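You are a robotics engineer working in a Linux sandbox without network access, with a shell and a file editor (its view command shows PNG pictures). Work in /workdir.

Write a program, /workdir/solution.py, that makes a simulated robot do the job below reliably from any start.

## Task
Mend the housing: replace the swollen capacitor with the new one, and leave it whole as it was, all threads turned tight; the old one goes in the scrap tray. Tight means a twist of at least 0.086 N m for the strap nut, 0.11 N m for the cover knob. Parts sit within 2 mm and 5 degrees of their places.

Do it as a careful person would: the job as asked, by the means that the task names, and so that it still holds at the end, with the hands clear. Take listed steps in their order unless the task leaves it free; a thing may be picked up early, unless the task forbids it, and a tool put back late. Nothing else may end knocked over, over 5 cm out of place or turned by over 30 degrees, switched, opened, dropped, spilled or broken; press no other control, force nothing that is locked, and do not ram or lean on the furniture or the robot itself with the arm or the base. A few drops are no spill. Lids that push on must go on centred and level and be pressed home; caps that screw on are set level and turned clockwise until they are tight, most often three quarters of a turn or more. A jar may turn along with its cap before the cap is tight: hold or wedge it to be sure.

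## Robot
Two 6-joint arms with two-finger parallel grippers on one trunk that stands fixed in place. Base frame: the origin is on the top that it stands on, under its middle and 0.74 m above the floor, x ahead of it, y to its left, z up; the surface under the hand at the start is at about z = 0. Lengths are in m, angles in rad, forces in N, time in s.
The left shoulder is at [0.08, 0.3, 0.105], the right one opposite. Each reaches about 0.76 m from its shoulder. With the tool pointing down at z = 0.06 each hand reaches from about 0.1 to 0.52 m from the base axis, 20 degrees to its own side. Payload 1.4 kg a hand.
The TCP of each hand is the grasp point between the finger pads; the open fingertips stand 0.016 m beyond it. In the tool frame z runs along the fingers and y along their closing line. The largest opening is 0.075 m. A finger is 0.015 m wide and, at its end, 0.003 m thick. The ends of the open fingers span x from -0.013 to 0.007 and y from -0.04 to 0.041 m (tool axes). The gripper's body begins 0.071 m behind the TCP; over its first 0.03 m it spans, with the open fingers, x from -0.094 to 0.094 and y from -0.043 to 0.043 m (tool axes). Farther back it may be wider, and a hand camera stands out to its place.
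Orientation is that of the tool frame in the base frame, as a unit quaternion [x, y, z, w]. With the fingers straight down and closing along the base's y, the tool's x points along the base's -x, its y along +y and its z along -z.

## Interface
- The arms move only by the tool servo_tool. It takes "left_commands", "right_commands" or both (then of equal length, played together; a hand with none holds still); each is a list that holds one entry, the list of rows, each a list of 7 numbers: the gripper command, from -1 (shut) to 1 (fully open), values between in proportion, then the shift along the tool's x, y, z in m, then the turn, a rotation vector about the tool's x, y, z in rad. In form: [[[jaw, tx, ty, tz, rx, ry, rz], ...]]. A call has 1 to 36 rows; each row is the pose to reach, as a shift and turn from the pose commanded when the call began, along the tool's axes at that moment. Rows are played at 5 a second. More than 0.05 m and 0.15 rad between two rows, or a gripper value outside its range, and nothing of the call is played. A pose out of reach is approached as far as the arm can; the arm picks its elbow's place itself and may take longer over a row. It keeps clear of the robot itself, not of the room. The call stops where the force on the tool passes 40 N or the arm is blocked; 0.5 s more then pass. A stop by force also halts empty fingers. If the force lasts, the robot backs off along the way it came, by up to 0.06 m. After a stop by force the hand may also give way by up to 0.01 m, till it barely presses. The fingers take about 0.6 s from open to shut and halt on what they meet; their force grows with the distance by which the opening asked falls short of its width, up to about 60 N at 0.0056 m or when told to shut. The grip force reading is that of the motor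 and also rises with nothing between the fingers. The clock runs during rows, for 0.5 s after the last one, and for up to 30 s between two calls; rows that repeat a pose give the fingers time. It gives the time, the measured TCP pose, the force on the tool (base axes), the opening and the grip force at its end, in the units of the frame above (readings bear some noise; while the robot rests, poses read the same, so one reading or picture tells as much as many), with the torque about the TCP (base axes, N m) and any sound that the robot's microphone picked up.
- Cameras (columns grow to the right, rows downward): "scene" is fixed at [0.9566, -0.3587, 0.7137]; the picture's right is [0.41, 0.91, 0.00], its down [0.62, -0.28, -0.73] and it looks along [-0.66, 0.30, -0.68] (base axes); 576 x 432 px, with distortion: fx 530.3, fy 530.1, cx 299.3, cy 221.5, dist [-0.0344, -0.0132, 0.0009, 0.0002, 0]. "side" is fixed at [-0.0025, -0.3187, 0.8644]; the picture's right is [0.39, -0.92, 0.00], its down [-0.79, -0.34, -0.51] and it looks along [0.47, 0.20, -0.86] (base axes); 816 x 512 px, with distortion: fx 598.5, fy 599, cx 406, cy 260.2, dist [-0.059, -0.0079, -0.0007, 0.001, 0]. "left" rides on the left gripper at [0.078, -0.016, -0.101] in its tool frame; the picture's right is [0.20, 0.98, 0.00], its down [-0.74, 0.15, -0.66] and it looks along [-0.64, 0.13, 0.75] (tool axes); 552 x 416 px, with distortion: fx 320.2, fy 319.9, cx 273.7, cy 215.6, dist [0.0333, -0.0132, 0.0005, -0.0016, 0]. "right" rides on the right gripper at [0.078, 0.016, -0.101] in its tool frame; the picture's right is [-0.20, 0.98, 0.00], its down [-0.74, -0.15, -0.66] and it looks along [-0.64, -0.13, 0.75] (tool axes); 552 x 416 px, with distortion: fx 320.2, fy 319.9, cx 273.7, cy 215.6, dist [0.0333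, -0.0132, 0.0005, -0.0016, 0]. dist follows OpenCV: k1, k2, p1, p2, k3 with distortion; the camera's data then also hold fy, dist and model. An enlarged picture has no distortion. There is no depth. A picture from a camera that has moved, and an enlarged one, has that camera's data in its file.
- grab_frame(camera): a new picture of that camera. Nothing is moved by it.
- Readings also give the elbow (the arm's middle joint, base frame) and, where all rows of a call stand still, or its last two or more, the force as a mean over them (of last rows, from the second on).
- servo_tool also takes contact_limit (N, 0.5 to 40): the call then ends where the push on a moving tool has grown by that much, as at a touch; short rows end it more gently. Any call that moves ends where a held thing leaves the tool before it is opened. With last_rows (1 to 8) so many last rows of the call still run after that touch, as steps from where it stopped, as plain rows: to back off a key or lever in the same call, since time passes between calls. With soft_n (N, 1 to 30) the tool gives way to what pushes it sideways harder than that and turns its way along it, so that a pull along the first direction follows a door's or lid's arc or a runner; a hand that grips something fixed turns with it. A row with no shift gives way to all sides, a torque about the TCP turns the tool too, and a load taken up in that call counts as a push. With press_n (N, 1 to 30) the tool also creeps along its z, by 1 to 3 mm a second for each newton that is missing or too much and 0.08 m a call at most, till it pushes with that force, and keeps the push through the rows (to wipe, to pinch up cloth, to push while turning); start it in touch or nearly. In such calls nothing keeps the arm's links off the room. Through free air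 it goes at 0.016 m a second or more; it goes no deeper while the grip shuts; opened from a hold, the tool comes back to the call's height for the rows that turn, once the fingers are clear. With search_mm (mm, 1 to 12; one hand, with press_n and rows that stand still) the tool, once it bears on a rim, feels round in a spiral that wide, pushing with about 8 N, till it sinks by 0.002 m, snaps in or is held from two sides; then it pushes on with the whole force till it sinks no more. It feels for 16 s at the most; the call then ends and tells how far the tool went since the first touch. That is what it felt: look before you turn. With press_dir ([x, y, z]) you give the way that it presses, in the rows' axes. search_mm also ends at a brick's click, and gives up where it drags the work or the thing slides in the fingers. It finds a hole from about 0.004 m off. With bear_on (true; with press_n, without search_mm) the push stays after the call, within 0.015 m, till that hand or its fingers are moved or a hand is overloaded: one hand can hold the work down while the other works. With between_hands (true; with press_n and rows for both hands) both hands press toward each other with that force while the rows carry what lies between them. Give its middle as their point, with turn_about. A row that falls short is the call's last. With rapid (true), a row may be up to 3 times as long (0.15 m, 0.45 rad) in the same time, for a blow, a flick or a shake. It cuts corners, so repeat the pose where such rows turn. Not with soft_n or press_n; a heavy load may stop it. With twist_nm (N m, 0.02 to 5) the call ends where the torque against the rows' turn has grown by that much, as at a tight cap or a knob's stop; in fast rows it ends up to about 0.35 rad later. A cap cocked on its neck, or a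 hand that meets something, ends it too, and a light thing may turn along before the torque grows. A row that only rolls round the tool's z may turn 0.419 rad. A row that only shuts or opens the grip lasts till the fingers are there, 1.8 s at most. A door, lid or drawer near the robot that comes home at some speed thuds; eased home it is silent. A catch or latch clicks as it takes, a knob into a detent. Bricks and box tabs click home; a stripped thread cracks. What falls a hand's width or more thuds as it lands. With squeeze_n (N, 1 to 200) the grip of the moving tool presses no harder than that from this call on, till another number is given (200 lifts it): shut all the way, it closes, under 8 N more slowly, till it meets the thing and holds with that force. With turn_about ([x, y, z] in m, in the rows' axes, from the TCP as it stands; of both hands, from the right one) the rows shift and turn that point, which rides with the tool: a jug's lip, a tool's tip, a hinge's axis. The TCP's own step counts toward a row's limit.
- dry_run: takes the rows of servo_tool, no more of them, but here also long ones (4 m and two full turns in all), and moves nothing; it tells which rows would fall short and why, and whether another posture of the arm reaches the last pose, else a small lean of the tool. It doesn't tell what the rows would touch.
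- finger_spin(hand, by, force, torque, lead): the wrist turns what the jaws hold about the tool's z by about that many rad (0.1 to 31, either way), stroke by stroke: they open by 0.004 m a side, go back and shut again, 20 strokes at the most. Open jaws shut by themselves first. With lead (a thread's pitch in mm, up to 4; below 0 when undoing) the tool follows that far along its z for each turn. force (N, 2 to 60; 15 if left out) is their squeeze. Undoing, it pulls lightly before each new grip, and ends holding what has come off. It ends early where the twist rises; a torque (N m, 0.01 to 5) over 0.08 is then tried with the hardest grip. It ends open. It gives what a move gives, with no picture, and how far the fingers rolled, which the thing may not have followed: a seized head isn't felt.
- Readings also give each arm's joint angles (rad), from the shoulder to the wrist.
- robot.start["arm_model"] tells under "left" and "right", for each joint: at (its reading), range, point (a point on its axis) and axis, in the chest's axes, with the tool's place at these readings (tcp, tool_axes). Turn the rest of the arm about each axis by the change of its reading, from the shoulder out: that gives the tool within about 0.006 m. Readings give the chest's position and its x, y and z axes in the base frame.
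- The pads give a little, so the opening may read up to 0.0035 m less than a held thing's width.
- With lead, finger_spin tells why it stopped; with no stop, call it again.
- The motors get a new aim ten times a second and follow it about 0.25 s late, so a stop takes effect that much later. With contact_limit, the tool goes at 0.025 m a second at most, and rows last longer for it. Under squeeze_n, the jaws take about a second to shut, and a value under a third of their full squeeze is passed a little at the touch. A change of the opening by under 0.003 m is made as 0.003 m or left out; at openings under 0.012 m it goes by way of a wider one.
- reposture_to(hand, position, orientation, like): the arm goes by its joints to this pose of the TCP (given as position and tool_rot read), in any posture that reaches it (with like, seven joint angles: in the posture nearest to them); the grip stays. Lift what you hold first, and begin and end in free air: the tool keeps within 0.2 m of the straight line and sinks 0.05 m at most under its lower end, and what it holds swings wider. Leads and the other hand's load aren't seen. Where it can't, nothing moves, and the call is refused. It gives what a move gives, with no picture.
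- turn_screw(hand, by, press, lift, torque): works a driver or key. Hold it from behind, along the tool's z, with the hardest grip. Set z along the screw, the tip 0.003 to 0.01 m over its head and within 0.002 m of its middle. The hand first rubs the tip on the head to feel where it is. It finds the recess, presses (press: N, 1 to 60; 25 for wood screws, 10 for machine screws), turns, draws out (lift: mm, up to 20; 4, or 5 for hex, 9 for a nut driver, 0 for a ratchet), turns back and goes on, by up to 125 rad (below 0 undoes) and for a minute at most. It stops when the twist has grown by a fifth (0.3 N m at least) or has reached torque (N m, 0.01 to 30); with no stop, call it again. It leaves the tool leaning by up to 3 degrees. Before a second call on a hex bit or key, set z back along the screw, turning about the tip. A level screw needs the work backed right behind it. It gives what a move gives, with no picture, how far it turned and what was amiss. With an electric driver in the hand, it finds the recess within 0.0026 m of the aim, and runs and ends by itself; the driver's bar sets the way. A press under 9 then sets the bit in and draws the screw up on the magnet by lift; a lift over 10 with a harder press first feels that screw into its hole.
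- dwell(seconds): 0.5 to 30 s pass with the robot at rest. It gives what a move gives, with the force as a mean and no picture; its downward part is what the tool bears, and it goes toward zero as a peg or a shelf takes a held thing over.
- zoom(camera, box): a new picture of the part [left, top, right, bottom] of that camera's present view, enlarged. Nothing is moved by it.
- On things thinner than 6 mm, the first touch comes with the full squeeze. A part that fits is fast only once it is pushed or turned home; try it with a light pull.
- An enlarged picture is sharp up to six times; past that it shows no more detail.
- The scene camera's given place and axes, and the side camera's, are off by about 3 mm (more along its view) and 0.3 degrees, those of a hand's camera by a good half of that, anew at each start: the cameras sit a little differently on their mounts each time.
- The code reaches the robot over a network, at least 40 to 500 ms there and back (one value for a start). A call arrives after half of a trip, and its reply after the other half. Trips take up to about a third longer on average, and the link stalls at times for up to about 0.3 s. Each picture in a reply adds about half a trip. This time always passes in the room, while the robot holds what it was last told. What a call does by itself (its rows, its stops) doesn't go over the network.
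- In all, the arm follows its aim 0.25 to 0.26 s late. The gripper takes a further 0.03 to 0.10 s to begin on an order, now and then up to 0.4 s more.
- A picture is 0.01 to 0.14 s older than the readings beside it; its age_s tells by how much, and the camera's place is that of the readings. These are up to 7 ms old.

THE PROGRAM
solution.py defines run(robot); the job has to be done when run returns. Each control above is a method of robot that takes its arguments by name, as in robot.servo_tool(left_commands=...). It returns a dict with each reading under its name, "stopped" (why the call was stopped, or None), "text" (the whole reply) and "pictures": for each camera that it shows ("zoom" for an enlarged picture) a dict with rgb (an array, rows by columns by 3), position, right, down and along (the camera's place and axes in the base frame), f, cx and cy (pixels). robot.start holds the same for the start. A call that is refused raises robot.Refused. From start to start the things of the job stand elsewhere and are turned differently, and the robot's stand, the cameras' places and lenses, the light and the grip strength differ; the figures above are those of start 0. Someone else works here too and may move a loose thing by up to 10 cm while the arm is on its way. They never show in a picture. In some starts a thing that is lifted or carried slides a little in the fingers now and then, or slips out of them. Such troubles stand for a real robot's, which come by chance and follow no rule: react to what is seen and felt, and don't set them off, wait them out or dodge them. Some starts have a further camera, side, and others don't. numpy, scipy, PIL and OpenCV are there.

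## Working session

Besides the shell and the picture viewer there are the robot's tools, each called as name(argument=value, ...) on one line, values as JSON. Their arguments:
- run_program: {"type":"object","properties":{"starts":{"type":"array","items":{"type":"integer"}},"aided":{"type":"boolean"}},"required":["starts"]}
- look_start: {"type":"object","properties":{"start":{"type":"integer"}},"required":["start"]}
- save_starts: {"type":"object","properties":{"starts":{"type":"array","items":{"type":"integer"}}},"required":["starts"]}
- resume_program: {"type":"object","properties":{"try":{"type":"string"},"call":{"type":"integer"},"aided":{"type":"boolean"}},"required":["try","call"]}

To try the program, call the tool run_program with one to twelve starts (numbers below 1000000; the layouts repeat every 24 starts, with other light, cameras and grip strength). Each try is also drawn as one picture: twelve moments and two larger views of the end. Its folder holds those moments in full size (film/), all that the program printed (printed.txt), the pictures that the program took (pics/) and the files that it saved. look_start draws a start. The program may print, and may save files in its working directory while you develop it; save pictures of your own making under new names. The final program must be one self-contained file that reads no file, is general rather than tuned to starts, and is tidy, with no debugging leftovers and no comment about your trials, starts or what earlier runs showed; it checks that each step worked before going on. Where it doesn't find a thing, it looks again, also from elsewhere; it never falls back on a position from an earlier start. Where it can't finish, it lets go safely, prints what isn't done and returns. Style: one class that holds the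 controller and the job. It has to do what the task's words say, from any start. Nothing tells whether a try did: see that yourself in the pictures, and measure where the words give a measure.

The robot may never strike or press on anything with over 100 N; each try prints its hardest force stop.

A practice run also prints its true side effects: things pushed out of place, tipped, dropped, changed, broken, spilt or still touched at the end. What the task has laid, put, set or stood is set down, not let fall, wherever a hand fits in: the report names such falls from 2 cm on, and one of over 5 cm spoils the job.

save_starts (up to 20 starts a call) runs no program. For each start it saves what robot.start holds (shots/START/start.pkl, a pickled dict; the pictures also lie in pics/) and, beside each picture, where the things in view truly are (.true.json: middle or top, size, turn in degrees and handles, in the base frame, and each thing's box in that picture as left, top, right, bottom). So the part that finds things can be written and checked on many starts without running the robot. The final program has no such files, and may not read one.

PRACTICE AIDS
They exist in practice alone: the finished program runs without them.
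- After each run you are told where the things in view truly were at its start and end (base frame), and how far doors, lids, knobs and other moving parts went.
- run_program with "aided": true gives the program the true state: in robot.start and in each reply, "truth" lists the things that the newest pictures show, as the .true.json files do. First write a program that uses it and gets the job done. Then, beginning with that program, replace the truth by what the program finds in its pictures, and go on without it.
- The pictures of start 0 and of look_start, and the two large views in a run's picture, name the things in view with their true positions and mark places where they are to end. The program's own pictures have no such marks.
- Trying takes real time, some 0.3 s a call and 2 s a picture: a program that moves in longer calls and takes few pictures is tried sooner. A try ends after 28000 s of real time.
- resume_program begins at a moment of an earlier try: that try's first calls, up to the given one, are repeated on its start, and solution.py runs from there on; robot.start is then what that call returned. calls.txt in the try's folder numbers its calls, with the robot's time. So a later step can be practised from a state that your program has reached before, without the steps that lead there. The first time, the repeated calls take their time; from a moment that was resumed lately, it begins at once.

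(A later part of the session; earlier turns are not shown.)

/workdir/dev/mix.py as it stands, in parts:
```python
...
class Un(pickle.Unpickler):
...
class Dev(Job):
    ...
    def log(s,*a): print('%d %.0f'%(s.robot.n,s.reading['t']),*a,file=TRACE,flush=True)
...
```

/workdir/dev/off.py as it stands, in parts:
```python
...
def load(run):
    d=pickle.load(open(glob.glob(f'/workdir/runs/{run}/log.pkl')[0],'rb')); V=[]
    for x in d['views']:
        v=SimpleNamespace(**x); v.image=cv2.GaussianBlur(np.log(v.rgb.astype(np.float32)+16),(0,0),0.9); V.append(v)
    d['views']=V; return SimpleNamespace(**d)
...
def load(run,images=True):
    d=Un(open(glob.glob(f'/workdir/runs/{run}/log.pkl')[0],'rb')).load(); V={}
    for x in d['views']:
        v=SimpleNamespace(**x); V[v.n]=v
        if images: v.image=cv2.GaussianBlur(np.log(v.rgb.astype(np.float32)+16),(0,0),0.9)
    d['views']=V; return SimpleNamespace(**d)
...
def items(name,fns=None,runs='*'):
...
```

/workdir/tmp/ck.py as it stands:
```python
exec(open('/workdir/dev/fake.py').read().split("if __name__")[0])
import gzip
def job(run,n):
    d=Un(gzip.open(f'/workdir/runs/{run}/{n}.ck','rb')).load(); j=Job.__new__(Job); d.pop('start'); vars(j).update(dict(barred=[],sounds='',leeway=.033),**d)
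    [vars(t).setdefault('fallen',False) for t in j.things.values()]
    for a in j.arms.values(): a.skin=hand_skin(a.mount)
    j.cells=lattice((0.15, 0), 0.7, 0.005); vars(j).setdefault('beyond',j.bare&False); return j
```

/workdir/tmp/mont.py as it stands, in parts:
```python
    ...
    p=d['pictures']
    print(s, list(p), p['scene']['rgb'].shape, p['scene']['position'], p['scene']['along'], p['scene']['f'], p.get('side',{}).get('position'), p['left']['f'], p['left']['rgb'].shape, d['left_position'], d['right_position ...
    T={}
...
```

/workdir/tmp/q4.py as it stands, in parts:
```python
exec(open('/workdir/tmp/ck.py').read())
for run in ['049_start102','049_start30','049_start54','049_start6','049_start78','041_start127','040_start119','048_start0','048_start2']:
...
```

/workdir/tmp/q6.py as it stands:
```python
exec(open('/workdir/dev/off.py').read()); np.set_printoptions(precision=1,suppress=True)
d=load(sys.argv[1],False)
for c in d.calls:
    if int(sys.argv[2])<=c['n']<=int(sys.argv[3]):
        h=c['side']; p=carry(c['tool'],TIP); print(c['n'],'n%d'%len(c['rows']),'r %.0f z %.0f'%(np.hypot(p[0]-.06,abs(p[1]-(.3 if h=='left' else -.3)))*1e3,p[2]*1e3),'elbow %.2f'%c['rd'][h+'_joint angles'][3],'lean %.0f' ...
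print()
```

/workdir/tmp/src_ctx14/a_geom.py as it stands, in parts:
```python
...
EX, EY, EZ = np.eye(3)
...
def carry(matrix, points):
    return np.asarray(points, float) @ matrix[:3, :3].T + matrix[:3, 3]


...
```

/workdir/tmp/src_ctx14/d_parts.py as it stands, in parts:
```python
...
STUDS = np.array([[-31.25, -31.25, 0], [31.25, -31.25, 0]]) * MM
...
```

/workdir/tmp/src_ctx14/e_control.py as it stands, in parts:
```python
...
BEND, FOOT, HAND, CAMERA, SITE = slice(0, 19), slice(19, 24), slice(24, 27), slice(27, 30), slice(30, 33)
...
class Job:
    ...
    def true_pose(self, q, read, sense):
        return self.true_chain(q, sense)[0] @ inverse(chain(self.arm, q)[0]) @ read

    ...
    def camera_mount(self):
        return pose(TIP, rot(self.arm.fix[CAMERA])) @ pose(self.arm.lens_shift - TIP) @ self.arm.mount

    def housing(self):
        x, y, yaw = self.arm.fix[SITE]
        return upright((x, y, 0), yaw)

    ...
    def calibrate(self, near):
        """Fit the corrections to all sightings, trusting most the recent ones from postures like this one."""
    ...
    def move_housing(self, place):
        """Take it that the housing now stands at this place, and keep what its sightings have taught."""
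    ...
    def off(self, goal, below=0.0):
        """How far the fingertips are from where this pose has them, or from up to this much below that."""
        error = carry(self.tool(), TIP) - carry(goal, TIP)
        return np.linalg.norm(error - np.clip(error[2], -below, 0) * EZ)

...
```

run_program(starts=[139,140,141,142,143,144,145,146,147,148,149,150], aided=true)

```text
start 139: the program ran to its end; ended at 1085 s after 603 calls; force stops 0; side effects: none; picture: runs/057_start139/film.png
truly, at the start (base frame, m): brown switch housing middle [0.405, -0.245, 0.049], turned 20.0 degrees; housing cover middle [0.405, -0.245, 0.052], turned 20.0 degrees; new capacitor middle [0.712, -0.16, 0.014], turned -166.0 degrees; cover knob middle [0.405, -0.245, 0.097], turned 20.0 degrees; scrap top [0.209, -0.091, 0.004], turned -27.0 degrees; switch housing leaflet middle [0.467, 0.148, 0.133], turned 13.0 degrees; scrap tray middle [0.209, -0.091, 0.015], turned -27.0 degrees; spares board middle [0.657, -0.094, 0.01], turned 16.0 degrees
truly, at the end (base frame, m): brown switch housing middle [0.406, -0.245, 0.049], turned 20.0 degrees; housing cover middle [0.405, -0.246, 0.052], turned 31.0 degrees; new capacitor middle [0.417, -0.274, 0.037], turned -160.0 degrees; cover knob middle [0.406, -0.245, 0.097], turned 60.0 degrees; scrap top [0.209, -0.091, 0.004], turned -27.0 degrees; switch housing leaflet middle [0.467, 0.148, 0.133], turned 13.0 degrees; scrap tray middle [0.209, -0.091, 0.015], turned -27.0 degrees; spares board middle [0.657, -0.094, 0.01], turned 16.0 degrees
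The capacitor is replaced and the housing is closed and tight.

start 140: the program ran to its end; ended at 1377 s after 828 calls; force stops 0; side effects: none; picture: runs/057_start140/film.png
truly, at the start (base frame, m): brown switch housing middle [0.217, 0.06, 0.049], turned 150.0 degrees; housing cover middle [0.217, 0.06, 0.052], turned 150.0 degrees; new capacitor middle [-0.133, 0.098, 0.021], turned -120.0 degrees; cover knob middle [0.217, 0.06, 0.097], turned 150.0 degrees; scrap top [0.237, -0.227, 0.004], turned 152.0 degrees; scrap tray middle [0.237, -0.227, 0.015], turned 152.0 degrees
truly, at the end (base frame, m): brown switch housing middle [0.217, 0.061, 0.049], turned 150.0 degrees; capacitor strap middle [0.232, 0.088, 0.062], turned 151.0 degrees; housing cover middle [0.217, 0.061, 0.052], turned 147.0 degrees; strap nut middle [0.259, 0.073, 0.064], turned 25.0 degrees; cover knob middle [0.217, 0.061, 0.097], turned -119.0 degrees; swollen capacitor middle [0.226, -0.205, 0.014], turned 151.0 degrees; scrap top [0.237, -0.226, 0.004], turned 152.0 degrees; spares board middle [-0.106, 0.134, 0.01], turned 120.0 degrees; scrap tray middle [0.237, -0.226, 0.015], turned 152.0 degrees; switch housing leaflet middle [-0.179, -0.063, 0.133], turned 135.0 degrees
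Trying again: the fingers missed the new capacitor.
Trying again: the fingers missed the new capacitor.
Trying again: the fingers missed the new capacitor.
Trying again: the fingers missed the new capacitor.
Trying again: the fingers missed the new capacitor.
The capacitor is replaced and the housing is closed and tight.

start 141: the program ran to its end; ended at 1064 s after 577 calls; force stops 0; side effects: none; picture: runs/057_start141/film.png
truly, at the start (base frame, m): brown switch housing middle [0.404, -0.184, 0.049], turned 3.0 degrees; housing cover middle [0.404, -0.184, 0.052], turned 3.0 degrees; new capacitor middle [0.709, -0.144, 0.01], turned -88.0 degrees; cover knob middle [0.404, -0.184, 0.097], turned 3.0 degrees; scrap top [0.194, -0.117, 0.004], turned -16.0 degrees; switch housing leaflet middle [0.442, 0.129, 0.133], turned 9.0 degrees; scrap tray middle [0.194, -0.117, 0.015], turned -16.0 degrees; spares board middle [0.611, -0.107, 0.01], turned 11.0 degrees
truly, at the end (base frame, m): brown switch housing middle [0.404, -0.184, 0.049], turned 2.0 degrees; housing cover middle [0.404, -0.184, 0.052], turned -4.0 degrees; new capacitor middle [0.406, -0.215, 0.037], turned 2.0 degrees; cover knob middle [0.404, -0.184, 0.097], turned 110.0 degrees; swollen capacitor middle [0.189, -0.121, 0.023], turned -36.0 degrees; scrap top [0.194, -0.117, 0.004], turned -16.0 degrees; switch housing leaflet middle [0.442, 0.129, 0.133], turned 9.0 degrees; scrap tray middle [0.194, -0.117, 0.015], turned -16.0 degrees; spares board middle [0.611, -0.107, 0.01], turned 11.0 degrees
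The capacitor is replaced and the housing is closed and tight.

start 142: the program ran to its end; ended at 1170 s after 644 calls; force stops 0; side effects: none; picture: runs/057_start142/film.png
truly, at the start (base frame, m): brown switch housing middle [0.381, 0.227, 0.049], turned 176.0 degrees; housing cover middle [0.381, 0.227, 0.052], turned 176.0 degrees; new capacitor middle [0.149, 0.129, 0.021], turned 12.0 degrees; cover knob middle [0.381, 0.227, 0.097], turned 176.0 degrees; scrap top [0.619, 0.069, 0.004], turned 153.0 degrees; switch housing leaflet middle [0.466, -0.153, 0.133], turned -177.0 degrees; scrap tray middle [0.619, 0.069, 0.015], turned 153.0 degrees; spares board middle [0.162, 0.084, 0.01], turned -170.0 degrees
truly, at the end (base frame, m): brown switch housing middle [0.381, 0.227, 0.049], turned 175.0 degrees; housing cover middle [0.382, 0.227, 0.052], turned 175.0 degrees; new capacitor middle [0.384, 0.258, 0.037], turned 175.0 degrees; strap nut middle [0.415, 0.256, 0.064], turned -47.0 degrees; strap nut middle [0.353, 0.261, 0.064], turned -80.0 degrees; cover knob middle [0.381, 0.227, 0.097], turned -64.0 degrees; swollen capacitor middle [0.607, 0.075, 0.014], turned -113.0 degrees; scrap top [0.619, 0.069, 0.004], turned 153.0 degrees; switch housing leaflet middle [0.466, -0.153, 0.133], turned -177.0 degrees; spares board middle [0.162, 0.084, 0.01], turned -170.0 degrees; scrap tray middle [0.619, 0.069, 0.015], turned 153.0 degrees
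Trying again: the knob slipped out of the fingers.
Trying again: the nut 2 slipped out of the fingers.
The capacitor is replaced and the housing is closed and tight.

start 143: the program ran to its end; ended at 1395 s after 766 calls; force stops 0; side effects: none; picture: runs/057_start143/film.png
truly, at the start (base frame, m): brown switch housing middle [0.347, -0.234, 0.049], turned -7.0 degrees; housing cover middle [0.347, -0.234, 0.052], turned -7.0 degrees; new capacitor middle [0.709, -0.121, 0.023], turned 47.0 degrees; cover knob middle [0.347, -0.234, 0.097], turned -7.0 degrees; scrap top [0.18, -0.122, 0.004], turned -5.0 degrees; switch housing leaflet middle [0.334, 0.139, 0.133], turned 8.0 degrees; scrap tray middle [0.18, -0.122, 0.015], turned -5.0 degrees; spares board middle [0.676, -0.11, 0.01], turned 26.0 degrees
truly, at the end (base frame, m): brown switch housing middle [0.345, -0.235, 0.049], turned -8.0 degrees; capacitor strap middle [0.34, -0.266, 0.062], turned -8.0 degrees; housing cover middle [0.345, -0.235, 0.052], turned -10.0 degrees; new capacitor middle [0.341, -0.266, 0.037], turned -7.0 degrees; strap nut middle [0.31, -0.262, 0.064], turned 88.0 degrees; strap nut middle [0.371, -0.271, 0.064], turned -102.0 degrees; cover knob middle [0.345, -0.235, 0.097], turned 80.0 degrees; swollen capacitor middle [0.176, -0.124, 0.023], turned -36.0 degrees; scrap top [0.18, -0.122, 0.004], turned -5.0 degrees; switch housing leaflet middle [0.334, 0.139, 0.133], turned 8.0 degrees; scrap tray middle [0.18, -0.122, 0.015], turned -5.0 degrees; spares board middle [0.659, -0.113, 0.01], turned 25.0 degrees
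Trying again: a place is out of the arm's reach.
Trying again: the nut 2 is not in its place.
The capacitor is replaced and the housing is closed and tight.

start 144: the program ran to its end; ended at 1011 s after 560 calls; force stops 0; side effects: none; picture: runs/057_start144/film.png
truly, at the start (base frame, m): brown switch housing middle [0.392, -0.092, 0.049], turned -34.0 degrees; housing cover middle [0.392, -0.092, 0.052], turned -34.0 degrees; new capacitor middle [0.641, -0.089, 0.021], turned -41.0 degrees; cover knob middle [0.392, -0.092, 0.097], turned -34.0 degrees; scrap top [0.198, -0.075, 0.004], turned 10.0 degrees; switch housing leaflet middle [0.487, 0.143, 0.133], turned -5.0 degrees; scrap tray middle [0.198, -0.075, 0.015], turned 10.0 degrees; spares board middle [0.686, -0.095, 0.01], turned 22.0 degrees
truly, at the end (base frame, m): brown switch housing middle [0.392, -0.093, 0.049], turned -34.0 degrees; housing cover middle [0.392, -0.092, 0.052], turned -35.0 degrees; new capacitor middle [0.374, -0.118, 0.037], turned -34.0 degrees; cover knob middle [0.392, -0.093, 0.097], turned 68.0 degrees; swollen capacitor middle [0.197, -0.079, 0.023], turned -30.0 degrees; scrap top [0.198, -0.075, 0.004], turned 10.0 degrees; switch housing leaflet middle [0.487, 0.143, 0.133], turned -5.0 degrees; scrap tray middle [0.198, -0.075, 0.015], turned 10.0 degrees
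The capacitor is replaced and the housing is closed and tight.

start 145: the program ran to its end; ended at 1326 s after 660 calls; force stops 0; side effects: none; picture: runs/057_start145/film.png
truly, at the start (base frame, m): brown switch housing middle [0.389, 0.142, 0.049], turned 165.0 degrees; housing cover middle [0.389, 0.142, 0.052], turned 165.0 degrees; new capacitor middle [0.177, 0.089, 0.021], turned 120.0 degrees; cover knob middle [0.389, 0.142, 0.097], turned 165.0 degrees; scrap top [0.641, 0.111, 0.004], turned 171.0 degrees; switch housing leaflet middle [0.493, -0.099, 0.133], turned 179.0 degrees; scrap tray middle [0.641, 0.111, 0.015], turned 171.0 degrees; spares board middle [0.187, 0.046, 0.01], turned -158.0 degrees
truly, at the end (base frame, m): brown switch housing middle [0.389, 0.143, 0.049], turned 165.0 degrees; capacitor strap middle [0.397, 0.173, 0.062], turned 165.0 degrees; housing cover middle [0.389, 0.142, 0.052], turned 165.0 degrees; new capacitor middle [0.397, 0.172, 0.037], turned -15.0 degrees; cover knob middle [0.389, 0.143, 0.097], turned -91.0 degrees; swollen capacitor middle [0.631, 0.111, 0.014], turned -109.0 degrees; scrap top [0.641, 0.111, 0.004], turned 171.0 degrees; switch housing leaflet middle [0.493, -0.099, 0.133], turned 179.0 degrees; spares board middle [0.187, 0.046, 0.01], turned -158.0 degrees; scrap tray middle [0.641, 0.111, 0.015], turned 171.0 degrees
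Trying again: the strap is not where it was.
The capacitor is replaced and the housing is closed and tight.

start 146: the program ran to its end; ended at 1200 s after 606 calls; force stops 0; side effects: none; picture: runs/057_start146/film.png
truly, at the start (base frame, m): brown switch housing middle [0.352, -0.219, 0.049], turned 27.0 degrees; housing cover middle [0.352, -0.219, 0.052], turned 27.0 degrees; new capacitor middle [0.666, -0.16, 0.017], turned -8.0 degrees; cover knob middle [0.352, -0.219, 0.097], turned 27.0 degrees; scrap top [0.151, -0.096, 0.004], turned -16.0 degrees; switch housing leaflet middle [0.492, 0.151, 0.133], turned 2.0 degrees; scrap tray middle [0.151, -0.096, 0.015], turned -16.0 degrees; spares board middle [0.71, -0.092, 0.01], turned -7.0 degrees
truly, at the end (base frame, m): brown switch housing middle [0.352, -0.219, 0.049], turned 26.0 degrees; housing cover middle [0.351, -0.219, 0.052], turned 39.0 degrees; new capacitor middle [0.366, -0.246, 0.037], turned 27.0 degrees; cover knob middle [0.352, -0.219, 0.097], turned 150.0 degrees; swollen capacitor middle [0.15, -0.098, 0.023], turned -21.0 degrees; scrap top [0.151, -0.096, 0.004], turned -16.0 degrees; switch housing leaflet middle [0.492, 0.151, 0.133], turned 2.0 degrees; scrap tray middle [0.151, -0.096, 0.015], turned -16.0 degrees
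The capacitor is replaced and the housing is closed and tight.

start 147: the program ran to its end; ended at 1222 s after 716 calls; force stops 0; side effects: none; picture: runs/057_start147/film.png
truly, at the start (base frame, m): brown switch housing middle [0.427, 0.221, 0.049], turned -173.0 degrees; housing cover middle [0.427, 0.221, 0.052], turned -173.0 degrees; new capacitor middle [0.121, 0.164, 0.016], turned -79.0 degrees; cover knob middle [0.427, 0.221, 0.097], turned -173.0 degrees; scrap top [0.644, 0.054, 0.004], turned 174.0 degrees; switch housing leaflet middle [0.412, -0.138, 0.133], turned 177.0 degrees; spares board middle [0.156, 0.074, 0.01], turned 170.0 degrees; scrap tray middle [0.644, 0.054, 0.015], turned 174.0 degrees
truly, at the end (base frame, m): brown switch housing middle [0.426, 0.221, 0.049], turned -173.0 degrees; capacitor strap middle [0.422, 0.252, 0.062], turned -173.0 degrees; housing cover middle [0.426, 0.222, 0.052], turned -135.0 degrees; new capacitor middle [0.423, 0.252, 0.037], turned -173.0 degrees; strap nut middle [0.453, 0.256, 0.064], turned -37.0 degrees; strap nut middle [0.392, 0.248, 0.064], turned -65.0 degrees; cover knob middle [0.426, 0.221, 0.097], turned 160.0 degrees; swollen capacitor middle [0.638, 0.052, 0.014], turned -114.0 degrees; scrap top [0.644, 0.054, 0.004], turned 174.0 degrees; switch housing leaflet middle [0.412, -0.138, 0.133], turned 177.0 degrees; spares board middle [0.156, 0.074, 0.01], turned 170.0 degrees; scrap tray middle [0.644, 0.054, 0.015], turned 174.0 degrees
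Trying again: the cover slipped out of the fingers.
The capacitor is replaced and the housing is closed and tight.

start 148: the program ran to its end; ended at 1147 s after 631 calls; force stops 0; side effects: none; picture: runs/057_start148/film.png
truly, at the start (base frame, m): brown switch housing middle [0.337, 0.157, 0.049], turned -173.0 degrees; housing cover middle [0.337, 0.157, 0.052], turned -173.0 degrees; new capacitor middle [0.192, 0.096, 0.021], turned -38.0 degrees; cover knob middle [0.337, 0.157, 0.097], turned -173.0 degrees; scrap top [0.648, 0.101, 0.004], turned -180.0 degrees; switch housing leaflet middle [0.464, -0.147, 0.133], turned 168.0 degrees; spares board middle [0.147, 0.115, 0.01], turned -168.0 degrees; scrap tray middle [0.648, 0.101, 0.015], turned -180.0 degrees
truly, at the end (base frame, m): brown switch housing middle [0.337, 0.157, 0.049], turned -173.0 degrees; housing cover middle [0.337, 0.157, 0.052], turned -174.0 degrees; new capacitor middle [0.333, 0.188, 0.037], turned -173.0 degrees; cover knob middle [0.337, 0.157, 0.097], turned -46.0 degrees; swollen capacitor middle [0.618, 0.095, 0.014], turned -103.0 degrees; scrap top [0.648, 0.101, 0.004], turned -180.0 degrees; switch housing leaflet middle [0.464, -0.147, 0.133], turned 168.0 degrees; spares board middle [0.147, 0.115, 0.01], turned -168.0 degrees; scrap tray middle [0.648, 0.101, 0.015], turned -180.0 degrees
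The capacitor is replaced and the housing is closed and tight.

start 149: the program ran to its end; ended at 1099 s after 615 calls; force stops 0; side effects: none; picture: runs/057_start149/film.png
truly, at the start (base frame, m): brown switch housing middle [0.4, 0.244, 0.049], turned -154.0 degrees; housing cover middle [0.4, 0.244, 0.052], turned -154.0 degrees; new capacitor middle [0.129, 0.097, 0.021], turned -90.0 degrees; cover knob middle [0.4, 0.244, 0.097], turned -154.0 degrees; scrap top [0.69, 0.108, 0.004], turned 164.0 degrees; switch housing leaflet middle [0.509, -0.142, 0.133], turned -174.0 degrees; spares board middle [0.145, 0.061, 0.01], turned -164.0 degrees; scrap tray middle [0.69, 0.108, 0.015], turned 164.0 degrees
truly, at the end (base frame, m): brown switch housing middle [0.399, 0.245, 0.049], turned -153.0 degrees; housing cover middle [0.399, 0.245, 0.052], turned -154.0 degrees; new capacitor middle [0.386, 0.273, 0.037], turned -153.0 degrees; cover knob middle [0.399, 0.245, 0.097], turned -27.0 degrees; swollen capacitor middle [0.686, 0.107, 0.014], turned -107.0 degrees; scrap top [0.69, 0.108, 0.004], turned 164.0 degrees; switch housing leaflet middle [0.509, -0.142, 0.133], turned -174.0 degrees; spares board middle [0.145, 0.061, 0.01], turned -164.0 degrees
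The capacitor is replaced and the housing is closed and tight.

start 150: the program ran to its end; ended at 1128 s after 643 calls; force stops 0; side effects: none; picture: runs/057_start150/film.png
truly, at the start (base frame, m): brown switch housing middle [0.379, -0.174, 0.049], turned 37.0 degrees; housing cover middle [0.379, -0.174, 0.052], turned 37.0 degrees; new capacitor middle [0.732, -0.055, 0.023], turned 148.0 degrees; cover knob middle [0.379, -0.174, 0.097], turned 37.0 degrees; scrap top [0.143, -0.122, 0.004], turned -20.0 degrees; switch housing leaflet middle [0.373, 0.124, 0.133], turned 9.0 degrees; scrap tray middle [0.143, -0.122, 0.015], turned -20.0 degrees; spares board middle [0.706, -0.083, 0.01], turned 22.0 degrees
truly, at the end (base frame, m): brown switch housing middle [0.378, -0.175, 0.049], turned 36.0 degrees; housing cover middle [0.379, -0.174, 0.052], turned 43.0 degrees; new capacitor middle [0.397, -0.2, 0.037], turned -144.0 degrees; cover knob middle [0.378, -0.175, 0.097], turned -179.0 degrees; swollen capacitor middle [0.144, -0.119, 0.023], turned -23.0 degrees; scrap top [0.143, -0.122, 0.004], turned -20.0 degrees; switch housing leaflet middle [0.373, 0.124, 0.133], turned 9.0 degrees; scrap tray middle [0.143, -0.122, 0.015], turned -20.0 degrees
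The capacitor is replaced and the housing is closed and tight.
```

```bash
cd /workdir; echo "-- 140"; awk '/STEP 4/{on=1} /STEP 5/{on=0} on' runs/057_start140/trace.txt | cut -c1-150 | sed 's/new capacitor//' | grep -E "grasp|MISS|release|call|press"; echo "-- 143"; grep -B12 -A12 '!!' runs/057_start143/trace.txt | cut -c1-150; grep -A3 "release old" runs/057_start139/trace.txt | cut -c1-150
```

```text
-- 140
28 52  grasp  lean 10 r 275 elbow 2.12 tip [-0.4  0.4 24.1] [100.    0.2   0. ]
35 74   press 4 -> 1.1 off [-0.5  1. ] F [0.1 0.9 8.3] <genexpr>
35 74  release  table [192.1 190.   10.8] tilt 89
54 94    MISS gap 53.1/37.5
73 116  grasp  lean 0 r 159 elbow 2.44 tip [-0.3 -0.4 24.7] [100.   -0.8  -0.1]
80 126   press 4 -> 0.8 off [-1.3  0.9] F [2.4 2.2 8.7] <genexpr>
80 126  release  table [191.7 190.1  10.7] tilt 90
99 147    MISS gap 53.1/37.5
116 168  grasp  lean 1 r 157 elbow 2.44 tip [ 0.4  0.3 24.3] [100.   -1.1   0.3]
123 178   press 4 -> 0.8 off [-3.   2.6] F [0.1 2.4 9. ] <genexpr>
123 178  release  table [189.9 191.7  10.7] tilt 90
142 199    MISS gap 53.1/37.5
160 221  grasp  lean 0 r 155 elbow 2.45 tip [-0.3  0.  24.4] [100.   -0.5  -0. ]
167 231   press 4 -> 0.9 off [-1.7  1.2] F [-0.1  1.1  8.7] <genexpr>
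167 231  release  table [191.3 190.1  10.7] tilt 90
186 252    MISS gap 53.1/37.5
206 277  grasp  lean 1 r 157 elbow 2.44 tip [ 0.2  0.4 24.2] [100.   -1.1  -0. ]
213 287   press 4 -> 0.7 off [-0.6  1.4] F [1.  1.  8.9] <genexpr>
213 287  release  table [192.4 190.6  10.6] tilt 90
232 307    MISS gap 53.1/37.5
251 330  grasp  lean 1 r 154 elbow 2.45 tip [ 1.2  0.9 25.4] [99.9 -4.3  0. ]
258 340   press 4 -> 0.8 off [ 1.  -0.2] F [1.3 0.2 8.4] <genexpr>
258 340  release  table [194.  189.   10.7] tilt 90
277 360  grasp  lean 53 r 154 elbow 2.67 tip [ 1.1 -4.5 18.3] [100.   -0.6  -1. ]
285 372   press 4 -> 2.9 off [-5.6 -1.7] F [0.2 0.7 4. ] <genexpr>
285 372  release  table [223.5 162.6   3.1] tilt 0
-- 143
404 729   sight_held  nut 2 d[1.1 0.1 0.5] r[ 0.   1.2 -0. ] sup 1.00 n48 v64
404 729   sight_housing  housing d[-0.2  0.3  0. ] r[ 0.   0.  -0.4] err[ 9.  2. -1.] mis 263
409 735   press 3 -> 0.2 off [1.2 0.3] F [-1.7 -0.9  3.8] rests
410 738   stroke -2.22 pull 9 raised 5.3 d[-1.  -1.4  6.7] gap 16.1 Tz 0.02 
412 742   back 2.22 pull 0 raised 5.3 d[-2.4 -1.6 11.1] gap 16.1 Tz -0.04 
418 748   press 3 -> 0.3 off [ 2.1 -0.7] F [1.1 0.2 5.8] rests
419 751   stroke -2.22 pull 9 raised 5.4 d[-0.  -1.2  7.2] gap 16.1 Tz 0.01 
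421 754   back 2.22 pull 0 raised 5.4 d[-2.6  0.9  9.8] gap 16.1 Tz -0.04 
424 755   sight_held  nut 2 d[ 4.   0.6 -2.8] r[-2.6 25.6 -3.2] sup 0.99 n46 v66
424 755   sight_housing  housing d[0.1 0.2 0. ] r[ 0.   0.  -0.1] err[ 9.  2. -1.] mis 76
429 762   press 3 -> 4.5 off [ 7.  -0.4] F [1.2 0.3 6.1] rests
435 768   press 3 -> -0.6 off [5.6 1.3] F [ 1.5 -0.3  0.4] rests
435 768 !! Mishap a place is out of the arm's reach @ put_on>start_thread>seat>rests>stroke>stroke>follow>follow
437 771   range lean 0.22 span 3.15
437 771   reach_into
440 775   sight_housing  housing d[0.4 0.1 0. ] r[0.  0.  0.1] sup 0.83 n462 v67 err[10.  2. -1.] mis 32
444 780   press 0 -> -2.2 off [-1.8 -1.2] F [-3.6  0.  -0.4] reach_into
447 786   stroke -3.14 pull 0 raised 4.5 d[ 1.4 -0.   1.3] gap 0.0 Tz 0.06 
447 786    MISS gap 0.0/17.0
450 789   sight_housing  housing d[0.4 0.6 0. ] r[ 0.   0.  -0.2] sup 0.89 n333 v68 err[10.  3. -1.] mis 191
451 789   sight_seated raised nut 2 d[  0.3   0.5 -57.6] r[ 0.   0.  -0.2] sup 0.30 n97 v69 err[ -2.   3. -18.] tilt 0/90
451 789 !! Mishap the nut 2 is not in its place @ put_on>tighten>missed>missed>sight_seated
455 796   sight False nut 2 d[0. 0. 0.] r[0. 0. 0.] sup 0.45 n97 v70 err[-2.  3. 45.] tilt 0/90
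455 796   check_seat  nut 2 d[ 0.   0.  62.7] r[0. 0. 0.] err[-2.  3. 45.] tilt 0/90
457 798   spot False nut 2 d[0. 0. 0.] r[0. 0. 0.] err[-2.  3. 45.] tilt 0/90
462 802   make_out  nut 2 d[  5.7  -2.1 -38.8] r[58.1 72.4 47.1] sup 0.98 n98 v73 err[10. -0. -0.] tilt 89/90
462 802   spot  nut 2 d[  5.7  -2.1 -38.8] r[58.1 72.4 47.1] err[10. -0. -0.] tilt 89/90
465 826   sight  nut 2 d[0. 0. 0.] r[0. 0. 0.] sup 0.90 n21 v74 err[10. -0. -0.] tilt 89/90
467 828   sight  nut 2 d[0. 0. 0.] r[0. 0. 0.] sup 0.93 n15 v75 err[10. -0. -0.] tilt 89/90
472 833  grasp nut 2 lean 0 r 335 elbow 1.66 tip [-2.6  4.1  6.5] [87.9 47.6  0.3]
473 834    gap 16.0/17.0
476 837   sight_held  nut 2 d[-0.1  0.1  1.1] r[0.  1.9 0. ] sup 0.87 n53 v76
478 859   sight_held  nut 2 d[-0.4 -0.1  0.6] r[0.  0.9 0. ] sup 0.92 n53 v77
480 862   press 4 -> -2.2 off [-4.4  3.4] F [1.  0.  1.7] <genexpr>
298 560  release old capacitor table [205.  -87.    5.2] tilt 0
301 563 == STEP 11 fit the new capacitor real 375
304 567   sight  new capacitor d[ 1.  -1.6 -3. ] r[ 0.   0.  -0.7] sup 0.85 n102 v45 err[-1.  2. -2.]
306 569   sight  new capacitor d[ 0.2 -0.4  0.5] r[ 0.   0.  -1.1] sup 0.95 n102 v46 err[-1.  2. -1.]
```

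```bash
cd /workdir; awk '/STEP 10/{on=1} /STEP 15/{on=0} on' runs/057_start143/trace.txt | grep -E "STEP|sight_housing|range|press|release" | cut -c1-140 | head -50; for f in runs/057*/trace.txt; do echo $f $(grep -o "mis [0-9]*" $f | awk '$2>40{printf $2" "}'); done
```

```text
302 602 == STEP 10 put the old capacitor in the tray real 387
305 607   sight_housing  housing d[-0.1  0.1  0. ] r[ 0.  0. -0.] sup 0.90 n423 v44 err[10.  2. -1.] mis 144
309 612   press 0 -> -1.3 off [-0.3  0.3] F [1.3 0.8 2.2] reach_into
320 626   press 4 -> 0.7 off [-0.7  0.2] F [-0.5  0.9  8.1] <genexpr>
320 626  release old capacitor table [ 183.  -120.4    4.7] tilt 0
323 629 == STEP 11 fit the new capacitor real 403
338 654   sight_housing  housing d[-0.3 -0.2  0. ] r[0.  0.  0.1] err[10.  2. -1.] mis 95
343 660   press 7 -> 2.4 off [ 0.6 -1.1] F [ 1.3  1.1 10.1] plug_in
344 662   press 22 -> -1.8 off [ 0.4 -1.1] F [ 0.9  0.  17.5] plug_in
344 662  release new capacitor housing [  0.  -31.2  18. ] tilt 0
348 666   sight_housing  housing d[-0.2 -0.1  0. ] r[ 0.   0.  -0.1] sup 0.90 n434 v51 err[10.  2. -1.] mis 149
349 666 == STEP 12 fit the strap real 428
364 687   sight_housing  housing d[-0.2  0.1  0. ] r[ 0.  0. -0.] err[10.  2. -1.] mis 39
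369 692   press -7 -> 12.0 off [0.4 0.6] F [1.4 0.6 6.4] hang_on
375 698   press -7 -> 11.9 off [0.7 0.1] F [0.1 0.8 4.6] hang_on
378 699   sight_housing  housing d[-0.1 -0.1  0. ] r[ 0.   0.  -0.1] err[10.  2. -1.] mis 67
383 705   press -7 -> 6.3 off [0.  0.3] F [-1.1  0.  -0.8] hang_on
384 706   press 3 -> -0.0 off [-0.2  0.3] F [2.4 0.3 6.2] hang_on
384 706  release strap housing [  0.  -31.2  55.3] tilt 0
388 710   sight_housing  housing d[-0.3 -0.1  0. ] r[0. 0. 0.] sup 0.87 n463 v59 err[ 9.  2. -1.] mis 113
389 710 == STEP 13 fit the nut 2 real 456
389 710   range lean 0.22 span 2.22
401 725   range lean 0.22 span 2.22
404 729   sight_housing  housing d[-0.2  0.3  0. ] r[ 0.   0.  -0.4] err[ 9.  2. -1.] mis 263
409 735   press 3 -> 0.2 off [1.2 0.3] F [-1.7 -0.9  3.8] rests
418 748   press 3 -> 0.3 off [ 2.1 -0.7] F [1.1 0.2 5.8] rests
424 755   sight_housing  housing d[0.1 0.2 0. ] r[ 0.   0.  -0.1] err[ 9.  2. -1.] mis 76
429 762   press 3 -> 4.5 off [ 7.  -0.4] F [1.2 0.3 6.1] rests
435 768   press 3 -> -0.6 off [5.6 1.3] F [ 1.5 -0.3  0.4] rests
437 771   range lean 0.22 span 3.15
440 775   sight_housing  housing d[0.4 0.1 0. ] r[0.  0.  0.1] sup 0.83 n462 v67 err[10.  2. -1.] mis 32
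444 780   press 0 -> -2.2 off [-1.8 -1.2] F [-3.6  0.  -0.4] reach_into
450 789   sight_housing  housing d[0.4 0.6 0. ] r[ 0.   0.  -0.2] sup 0.89 n333 v68 err[10.  3. -1.] mis 191
480 862   press 4 -> -2.2 off [-4.4  3.4] F [1.  0.  1.7] <genexpr>
481 864   press 9 -> -3.0 off [-1.8  3.5] F [-2.9  0.5  4.2] <genexpr>
481 864  release nut 2 table [ 421.1 -316.6   10.2] tilt 115
502 894   press 4 -> 0.3 off [-2.1  1.1] F [ 0.7 -0.5  3.7] <genexpr>
502 894  release nut 2 table [ 417.9 -324.2    0.6] tilt 0
509 902   range lean 0.22 span 3.15
521 916   range lean 0.22 span 3.15
524 921   sight_housing  housing d[-0.3 -0.4  0. ] r[0.  0.  0.3] err[10.  2. -1.] mis 40
529 927   press 3 -> -0.3 off [ 0.6 -1.6] F [1.4 0.5 4.1] rests
530 931  release nut 2 housing [ 31.2 -31.2  57.6] tilt 0
532 933   range lean 0.22 span 2.22
537 944   sight_housing  housing d[-0.2  0.1  0. ] r[ 0.   0.  -0.1] sup 0.87 n396 v90 err[ 9.  3. -1.] mis 19
550 973   sight_housing  housing d[0.  0.1 0. ] r[ 0.  0. -0.] sup 0.88 n403 v91 err[10.  3. -1.] mis 9
563 1002   sight_housing  housing d[-0.1 -0.   0. ] r[ 0.   0.  -0.1] sup 0.89 n406 v92 err[ 9.  3. -1.] mis 8
575 1030   sight_housing  housing d[-0.1 -0.1  0. ] r[ 0.   0.  -0.1] sup 0.87 n403 v93 err[ 9.  2. -1.] mis 17
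592 1065   sight_housing  housing d[0.1 0.1 0. ] r[ 0.   0.  -0.1] sup 0.91 n319 v94 err[ 9.  2. -1.] mis 95
593 1065 == STEP 14 fit the nut 1 real 693
runs/057_start139/trace.txt 68
runs/057_start140/trace.txt
runs/057_start141/trace.txt
runs/057_start142/trace.txt
runs/057_start143/trace.txt 319 144 95 149 67 113 263 76 191 95 48 86
runs/057_start144/trace.txt 55
runs/057_start145/trace.txt
runs/057_start146/trace.txt
runs/057_start147/trace.txt
runs/057_start148/trace.txt 50
runs/057_start149/trace.txt 43 72
runs/057_start150/trace.txt
```

```bash
cd /workdir; python3 tmp/q6.py 057_start140 44 55; cat tmp/c.py; python3 tmp/c.py 057_start140 46 54
```

```text
46 n3 r 159 z 14 elbow 2.66 lean 53 g53  | 48 n1 r 159 z 14 elbow 2.66 lean 53 g53  | 50 n1 r 159 z 14 elbow 2.66 lean 53 g53  | 52 n1 r 159 z 14 elbow 2.66 lean 53 g53  | 54 n1 r 159 z 14 elbow 2.66 lean 53 g53  | 55 n1 r 161 z 15 elbow 2.65 lean 54 g60  | 
exec(open('/workdir/dev/off.py').read()); np.set_printoptions(precision=1)
d=load(sys.argv[1],False)
for c in d.calls:
    if int(sys.argv[2])<=c['n']<=int(sys.argv[3]):
        r=c["rd"]; h=c["side"]; T=inverse(c['housing'])@c['tool'] if len(sys.argv)<5 else c['tool']
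        print(c['n'],'t%.1f'%r['t'],'n%d'%len(c['rows']),'j%.2f'%c['rows'][-1][0],np.array(c['rows'][-1][1:4])*1e3,'tip',carry(T,[0,0,.012])*1e3,'F',np.array(r[h+'_wrist_force']),'Tz %.2f'%r[h+'_wrist_torque'][2],'g%.1f'%(r[h+'_finger_gap']*1e3),'L',c['lead']*1e3,''.join(k[0] for k in c['o']))
46 t85.6 n3 j0.43 [12.4 -2.1 15.7] tip [-42.4 131.   13.9] F [-1.1 -0.9  3.1] Tz 0.07 g53.1 L [ 3.4  1.3  8.  -5.5 -2.   4. ] 
48 t87.6 n1 j0.43 [ 5.1 -3.8 -3.7] tip [-42.3 131.   13.8] F [ 0.  -2.7  3.6] Tz 0.08 g53.1 L [ 3.5 -6.5  4.7 -5.5 -2.   4. ] 
50 t89.5 n1 j0.43 [ 5.5 -3.7 -3.4] tip [-42.3 131.   13.8] F [-0.2 -1.6  2.9] Tz 0.06 g53.1 L [ 3.5 -6.5 -0.1 -5.5 -2.   4. ] 
52 t91.5 n1 j0.43 [ 5.5 -3.7 -3.4] tip [-42.3 131.1  13.7] F [-0.9 -2.2  4.4] Tz 0.05 g53.1 L [ 3.5 -6.5 -5.2 -5.5 -2.   4. ] 
54 t93.5 n1 j0.43 [ 5.3 -3.9 -3.6] tip [-42.3 131.1  13.7] F [ 0.6 -2.   3.6] Tz 0.05 g53.1 L [ 3.5 -6.5 -9.  -5.5 -2.   4. ] 
```

```bash
cd /workdir; grep -E "STEP|sight_housing" runs/057_start143/trace.txt | sed 's/sight_housing  housing//' | cut -c1-110 | head -42; python3 - <<'E'
exec(open('/workdir/dev/off.py').read())
d=load('057_start143',False); last=None
for n,v in d.views.items():
    t=v.truth.get('brown switch housing')
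    if t and (t['centre'],t.get('turn'))!=last: last=(t['centre'],t.get('turn')); print(n,v.call,last,t.get('tilt'))
E
```

```text
0 0 == STEP 0 find the things real 0
2 0 == STEP 1 choose an arm real 23
2 0 == STEP 2 measure the housing real 23
6 9    d[-2.9 -0.5  0. ] r[ 0.  0. -0.] sup 0.97 n113 v2 err[ 9.  0. -1.] mis 0
8 12    d[-0.9 -0.3  0. ] r[0. 0. 0.] sup 0.97 n138 v3 err[ 8.  0. -1.] mis 0
10 17    d[-0.1 -0.2  0. ] r[ 0.  0. -0.] sup 0.97 n137 v4 err[ 8. -0. -1.] mis 1
12 20    d[0.2 0.1 0. ] r[0.  0.  0.3] sup 0.90 n131 v5 err[ 8. -0. -1.] mis 8
12 20 == STEP 3 find the new capacitor real 35
18 28 == STEP 4 stand the new capacitor ready real 43
78 120 == STEP 5 take the knob off real 104
81 125    d[-0.4 -0.2  0. ] r[0.  0.  0.1] sup 0.85 n116 v20 err[ 9.  0. -1.] mis 0
90 140    d[-0.4  0.1  0. ] r[0. 0. 0.] sup 0.89 n109 v21 err[ 8.  0. -1.] mis 0
103 177    d[-0.  -0.1  0. ] r[0. 0. 0.] sup 0.90 n109 v22 err[ 8.  0. -1.] mis 0
115 217    d[ 0.2 -0.   0. ] r[0. 0. 0.] sup 0.91 n113 v23 err[ 8.  0. -1.] mis 2
129 248 == STEP 6 take the cover off real 185
132 252    d[-1.  -0.1  0. ] r[ 0.   0.  -0.1] sup 0.89 n103 v25 err[ 7. -0. -1.] mis 2
152 278    d[ 0.1 -0.1  0. ] r[ 0.   0.  -6.9] sup 0.92 n467 v27 err[ 8. -0. -1.] mis 3
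154 283    d[0.3 0.1 0. ] r[ 0.   0.  -0.2] sup 0.85 n466 v28 err[ 8.  0. -1.] mis 6
156 288    d[ 0.  -0.1  0. ] r[0.  0.  0.2] sup 0.87 n448 v29 err[ 8. -0. -1.] mis 1
158 291    d[-0.2  0.   0. ] r[ 0.   0.  -0.1] sup 0.88 n467 v30 err[ 8. -0. -1.] mis 3
158 291 == STEP 7 take the nut 1 off real 215
161 299    d[-0.5 -0.2  0. ] r[0.  0.  0.1] sup 0.91 n241 v31 err[ 7. -0. -1.] mis 7
170 312    d[-0.2  0.2  0. ] r[ 0.   0.  -0.3] sup 0.92 n261 v32 err[ 7. -0. -1.] mis 10
183 346    d[-0.2 -0.1  0. ] r[ 0.  0. -0.] sup 0.92 n263 v33 err[ 7. -0. -1.] mis 4
196 382    d[-0.  0.  0.] r[ 0.  0. -0.] sup 0.93 n260 v34 err[ 7. -0. -1.] mis 2
215 427 == STEP 8 take the nut 2 off real 292
218 434    d[ 0.4 -0.   0. ] r[0.  0.  0.1] sup 0.90 n330 v36 err[ 7. -0. -1.] mis 5
227 446    d[ 0.6 -0.1  0. ] r[0. 0. 0.] sup 0.91 n343 v37 err[ 8. -0. -1.] mis 7
240 476    d[0.4 0.1 0. ] r[ 0.   0.  -0.1] sup 0.91 n347 v38 err[ 8. -0. -1.] mis 5
251 503    d[0.2 0.1 0. ] r[0.  0.  0.1] sup 0.89 n350 v39 err[ 8.  0. -1.] mis 4
264 536    d[0.3 0.1 0. ] r[ 0.   0.  -0.1] sup 0.86 n345 v40 err[10.  1. -1.] mis 24
283 577 == STEP 9 take the strap off real 373
286 581    d[-0.8 -0.4  0. ] r[0.  0.  0.4] sup 0.90 n457 v42 err[10.  2. -1.] mis 319
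302 602 == STEP 10 put the old capacitor in the tray real 387
305 607    d[-0.1  0.1  0. ] r[ 0.  0. -0.] sup 0.90 n423 v44 err[10.  2. -1.] mis 144
323 629 == STEP 11 fit the new capacitor real 403
338 654    d[-0.3 -0.2  0. ] r[0.  0.  0.1] err[10.  2. -1.] mis 95
348 666    d[-0.2 -0.1  0. ] r[ 0.   0.  -0.1] sup 0.90 n434 v51 err[10.  2. -1.] mis 149
349 666 == STEP 12 fit the strap real 428
364 687    d[-0.2  0.1  0. ] r[ 0.  0. -0.] err[10.  2. -1.] mis 39
378 699    d[-0.1 -0.1  0. ] r[ 0.   0.  -0.1] err[10.  2. -1.] mis 67
388 710    d[-0.3 -0.1  0. ] r[0. 0. 0.] sup 0.87 n463 v59 err[ 9.  2. -1.] mis 113
1 5 ([0.347, -0.234, 0.049], None) 0
40 264 ([0.346, -0.235, 0.049], None) 0
41 278 ([0.345, -0.236, 0.049], None) 0
94 592 ([0.345, -0.235, 0.049], None) 0
```

```bash
cd /workdir; cat > tmp/cal2.py <<'E'
exec(open('/workdir/tmp/ck.py').read())
import copy,glob,os
np.set_printoptions(precision=2,suppress=True,linewidth=170)
def replay(run,limit):
    j=job(run,17); S=j.sightings; j0=job(run,3); j.sightings=[]; a=j.arm
    yaw=a.guess[SITE][2]; a.fix=0*a.fix; a.fix[SITE]=a.guess[SITE]; out=[]; moves=0
    for k,s in enumerate(S):
        s=copy.copy(s)
        def place(): return j.true_pose(s.q,s.read,s.sense)@j.camera_mount()@s.seen
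        def res():
            P=place(); return max(np.linalg.norm((carry(P,x+.06*EZ)-carry(j.housing(),x+.06*EZ))[:2]) for x in STUDS)*1e3
        if not s.flat and moves: s.seen=s.seen
        pre=res(); P=place(); fix=a.fix.copy()
        j.sightings.append(s); j.calibrate(s.q)
        if not s.flat and k>5 and s.misfit>limit:
            j.sightings.pop(); a.fix=fix; j.move_housing(P); j.sightings.append(s); j.calibrate(s.q); moves+=1
        if not s.flat and k>18: out.append((pre,res(),s.misfit))
    out=np.array(out[:-5]); return out,moves
for run in sorted(glob.glob('runs/057*')):
    run=run[5:]; line=run
    for limit in (1e9,50,25):
        o,m=replay(run,limit); line+=' | pre %.2f %.2f post %.2f %.2f m%d'%(o[:,0].mean(),o[:,0].max(),o[:,1].mean(),o[:,1].max(),m)
    print(line,flush=True)
E
timeout 560 python3 tmp/cal2.py
```

```text
057_start139 | pre 0.77 1.24 post 0.25 0.58 m0 | pre 0.87 1.67 post 0.33 0.88 m1 | pre 0.92 2.17 post 0.30 0.58 m4
057_start140 | pre 0.66 1.37 post 0.32 0.52 m0 | pre 0.66 1.37 post 0.32 0.52 m0 | pre 0.66 1.37 post 0.32 0.52 m0
057_start141 | pre 0.76 1.97 post 0.30 1.00 m0 | pre 0.76 1.97 post 0.30 1.00 m0 | pre 0.78 1.97 post 0.33 0.99 m1
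057_start142 | pre 0.56 2.15 post 0.29 1.00 m0 | pre 0.56 2.15 post 0.29 1.00 m0 | pre 0.68 2.15 post 0.27 0.67 m2
057_start143 | pre 1.48 4.99 post 0.96 2.73 m0 | pre 0.84 4.99 post 0.33 1.29 m2 | pre 0.82 4.99 post 0.31 1.10 m2
057_start144 | pre 0.61 1.40 post 0.25 0.57 m0 | pre 0.61 1.40 post 0.25 0.57 m1 | pre 0.61 1.40 post 0.25 0.57 m1
057_start145 | pre 0.58 1.60 post 0.28 0.56 m0 | pre 0.58 1.60 post 0.28 0.56 m0 | pre 0.58 1.60 post 0.28 0.56 m0
057_start146 | pre 0.76 1.77 post 0.32 0.72 m0 | pre 0.76 1.77 post 0.32 0.72 m0 | pre 0.76 1.77 post 0.32 0.72 m1
057_start147 | pre 0.70 1.69 post 0.29 0.85 m0 | pre 0.70 1.69 post 0.29 0.85 m0 | pre 0.76 1.69 post 0.27 0.79 m1
057_start148 | pre 0.52 1.65 post 0.22 1.14 m0 | pre 0.61 1.65 post 0.31 1.18 m1 | pre 0.53 1.65 post 0.22 0.85 m2
057_start149 | pre 0.71 1.74 post 0.37 1.24 m0 | pre 0.67 1.74 post 0.35 0.96 m1 | pre 0.76 2.36 post 0.34 0.88 m2
057_start150 | pre 0.70 2.44 post 0.30 0.67 m0 | pre 0.70 2.44 post 0.30 0.67 m0 | pre 0.79 2.44 post 0.30 1.07 m1
```

```bash
cd /workdir; python3 - <<'E'
exec(open('/workdir/tmp/ck.py').read())
np.set_printoptions(precision=3,suppress=True,linewidth=170)
import pickle
f=open('runs/057_start140/log.pkl','rb'); C=[]
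while True:
    try: k,x=Un(f).load()
    except Exception: break
    if k=='call': C.append(x)
for c in C:
    if c['n'] in (43,45,46,48,54,276): print(c['n'],np.array(c['rd']['left_joint angles']),c['rd']['left_position'],c['rd']['left_elbow'],c['rd']['text'][:330].replace('\n',' | ') if c['n'] in(46,48) else '')
j=job('057_start140',5); print(j.arm.low,j.arm.high)
E
grep -n "46\b\|^47\|^48" runs/057_start140/calls.txt | head -5 | cut -c1-200
```

```text
43 [ 1.515 -0.333  0.     2.594  1.19   2.443  1.892] [0.1665, 0.1966, 0.038] [0.056, 0.3661, 0.3539] 
46 [ 1.471 -0.316  0.     2.656  1.056  2.487  1.799] [0.1766, 0.1987, 0.0233] [0.054, 0.362, 0.3561] t: 85.6 | left_position: [0.1766, 0.1987, 0.0233] | left_tool_rot: [-0.09, 0.887, 0.086, 0.445] | left_wrist_force: [-1.1, -0.9, 3.1] | left_mean force: [-0.65, -1.44, 4.04] | left_wrist_torque: [0.19, 0.22, 0.07] | left_finger_gap: 0.0531 | left_grip_force: 0.0 | left_joint angles: [1.471, -0.316, 0.0, 2.656, 1.056, 2.487, 1.799] | left_elbow: [
48 [ 1.471 -0.316  0.     2.658  1.054  2.487  1.799] [0.1766, 0.1987, 0.0232] [0.054, 0.362, 0.3561] t: 87.6 | left_position: [0.1766, 0.1987, 0.0232] | left_tool_rot: [-0.09, 0.887, 0.086, 0.445] | left_wrist_force: [0.0, -2.7, 3.6] | left_mean force: [0.11, -1.48, 4.09] | left_wrist_torque: [0.15, 0.23, 0.08] | left_finger_gap: 0.0531 | left_grip_force: 0.0 | left_joint angles: [1.471, -0.316, 0.0, 2.658, 1.054, 2.487, 1.799] | left_elbow: [0.
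54 [ 1.471 -0.316  0.     2.658  1.054  2.487  1.799] [0.1766, 0.1988, 0.0231] [0.054, 0.362, 0.3561] 
[-2.583 -1.536  0.035 -1.536  0.035 -2.059] [3.019 2.059 3.054 1.536 3.107 2.059]
21:21 46.0 s servo_tool
22:22 46.1 s zoom
46:46 85.6 s dwell
47:47 86.5 s servo_tool
48:48 87.6 s dwell
```

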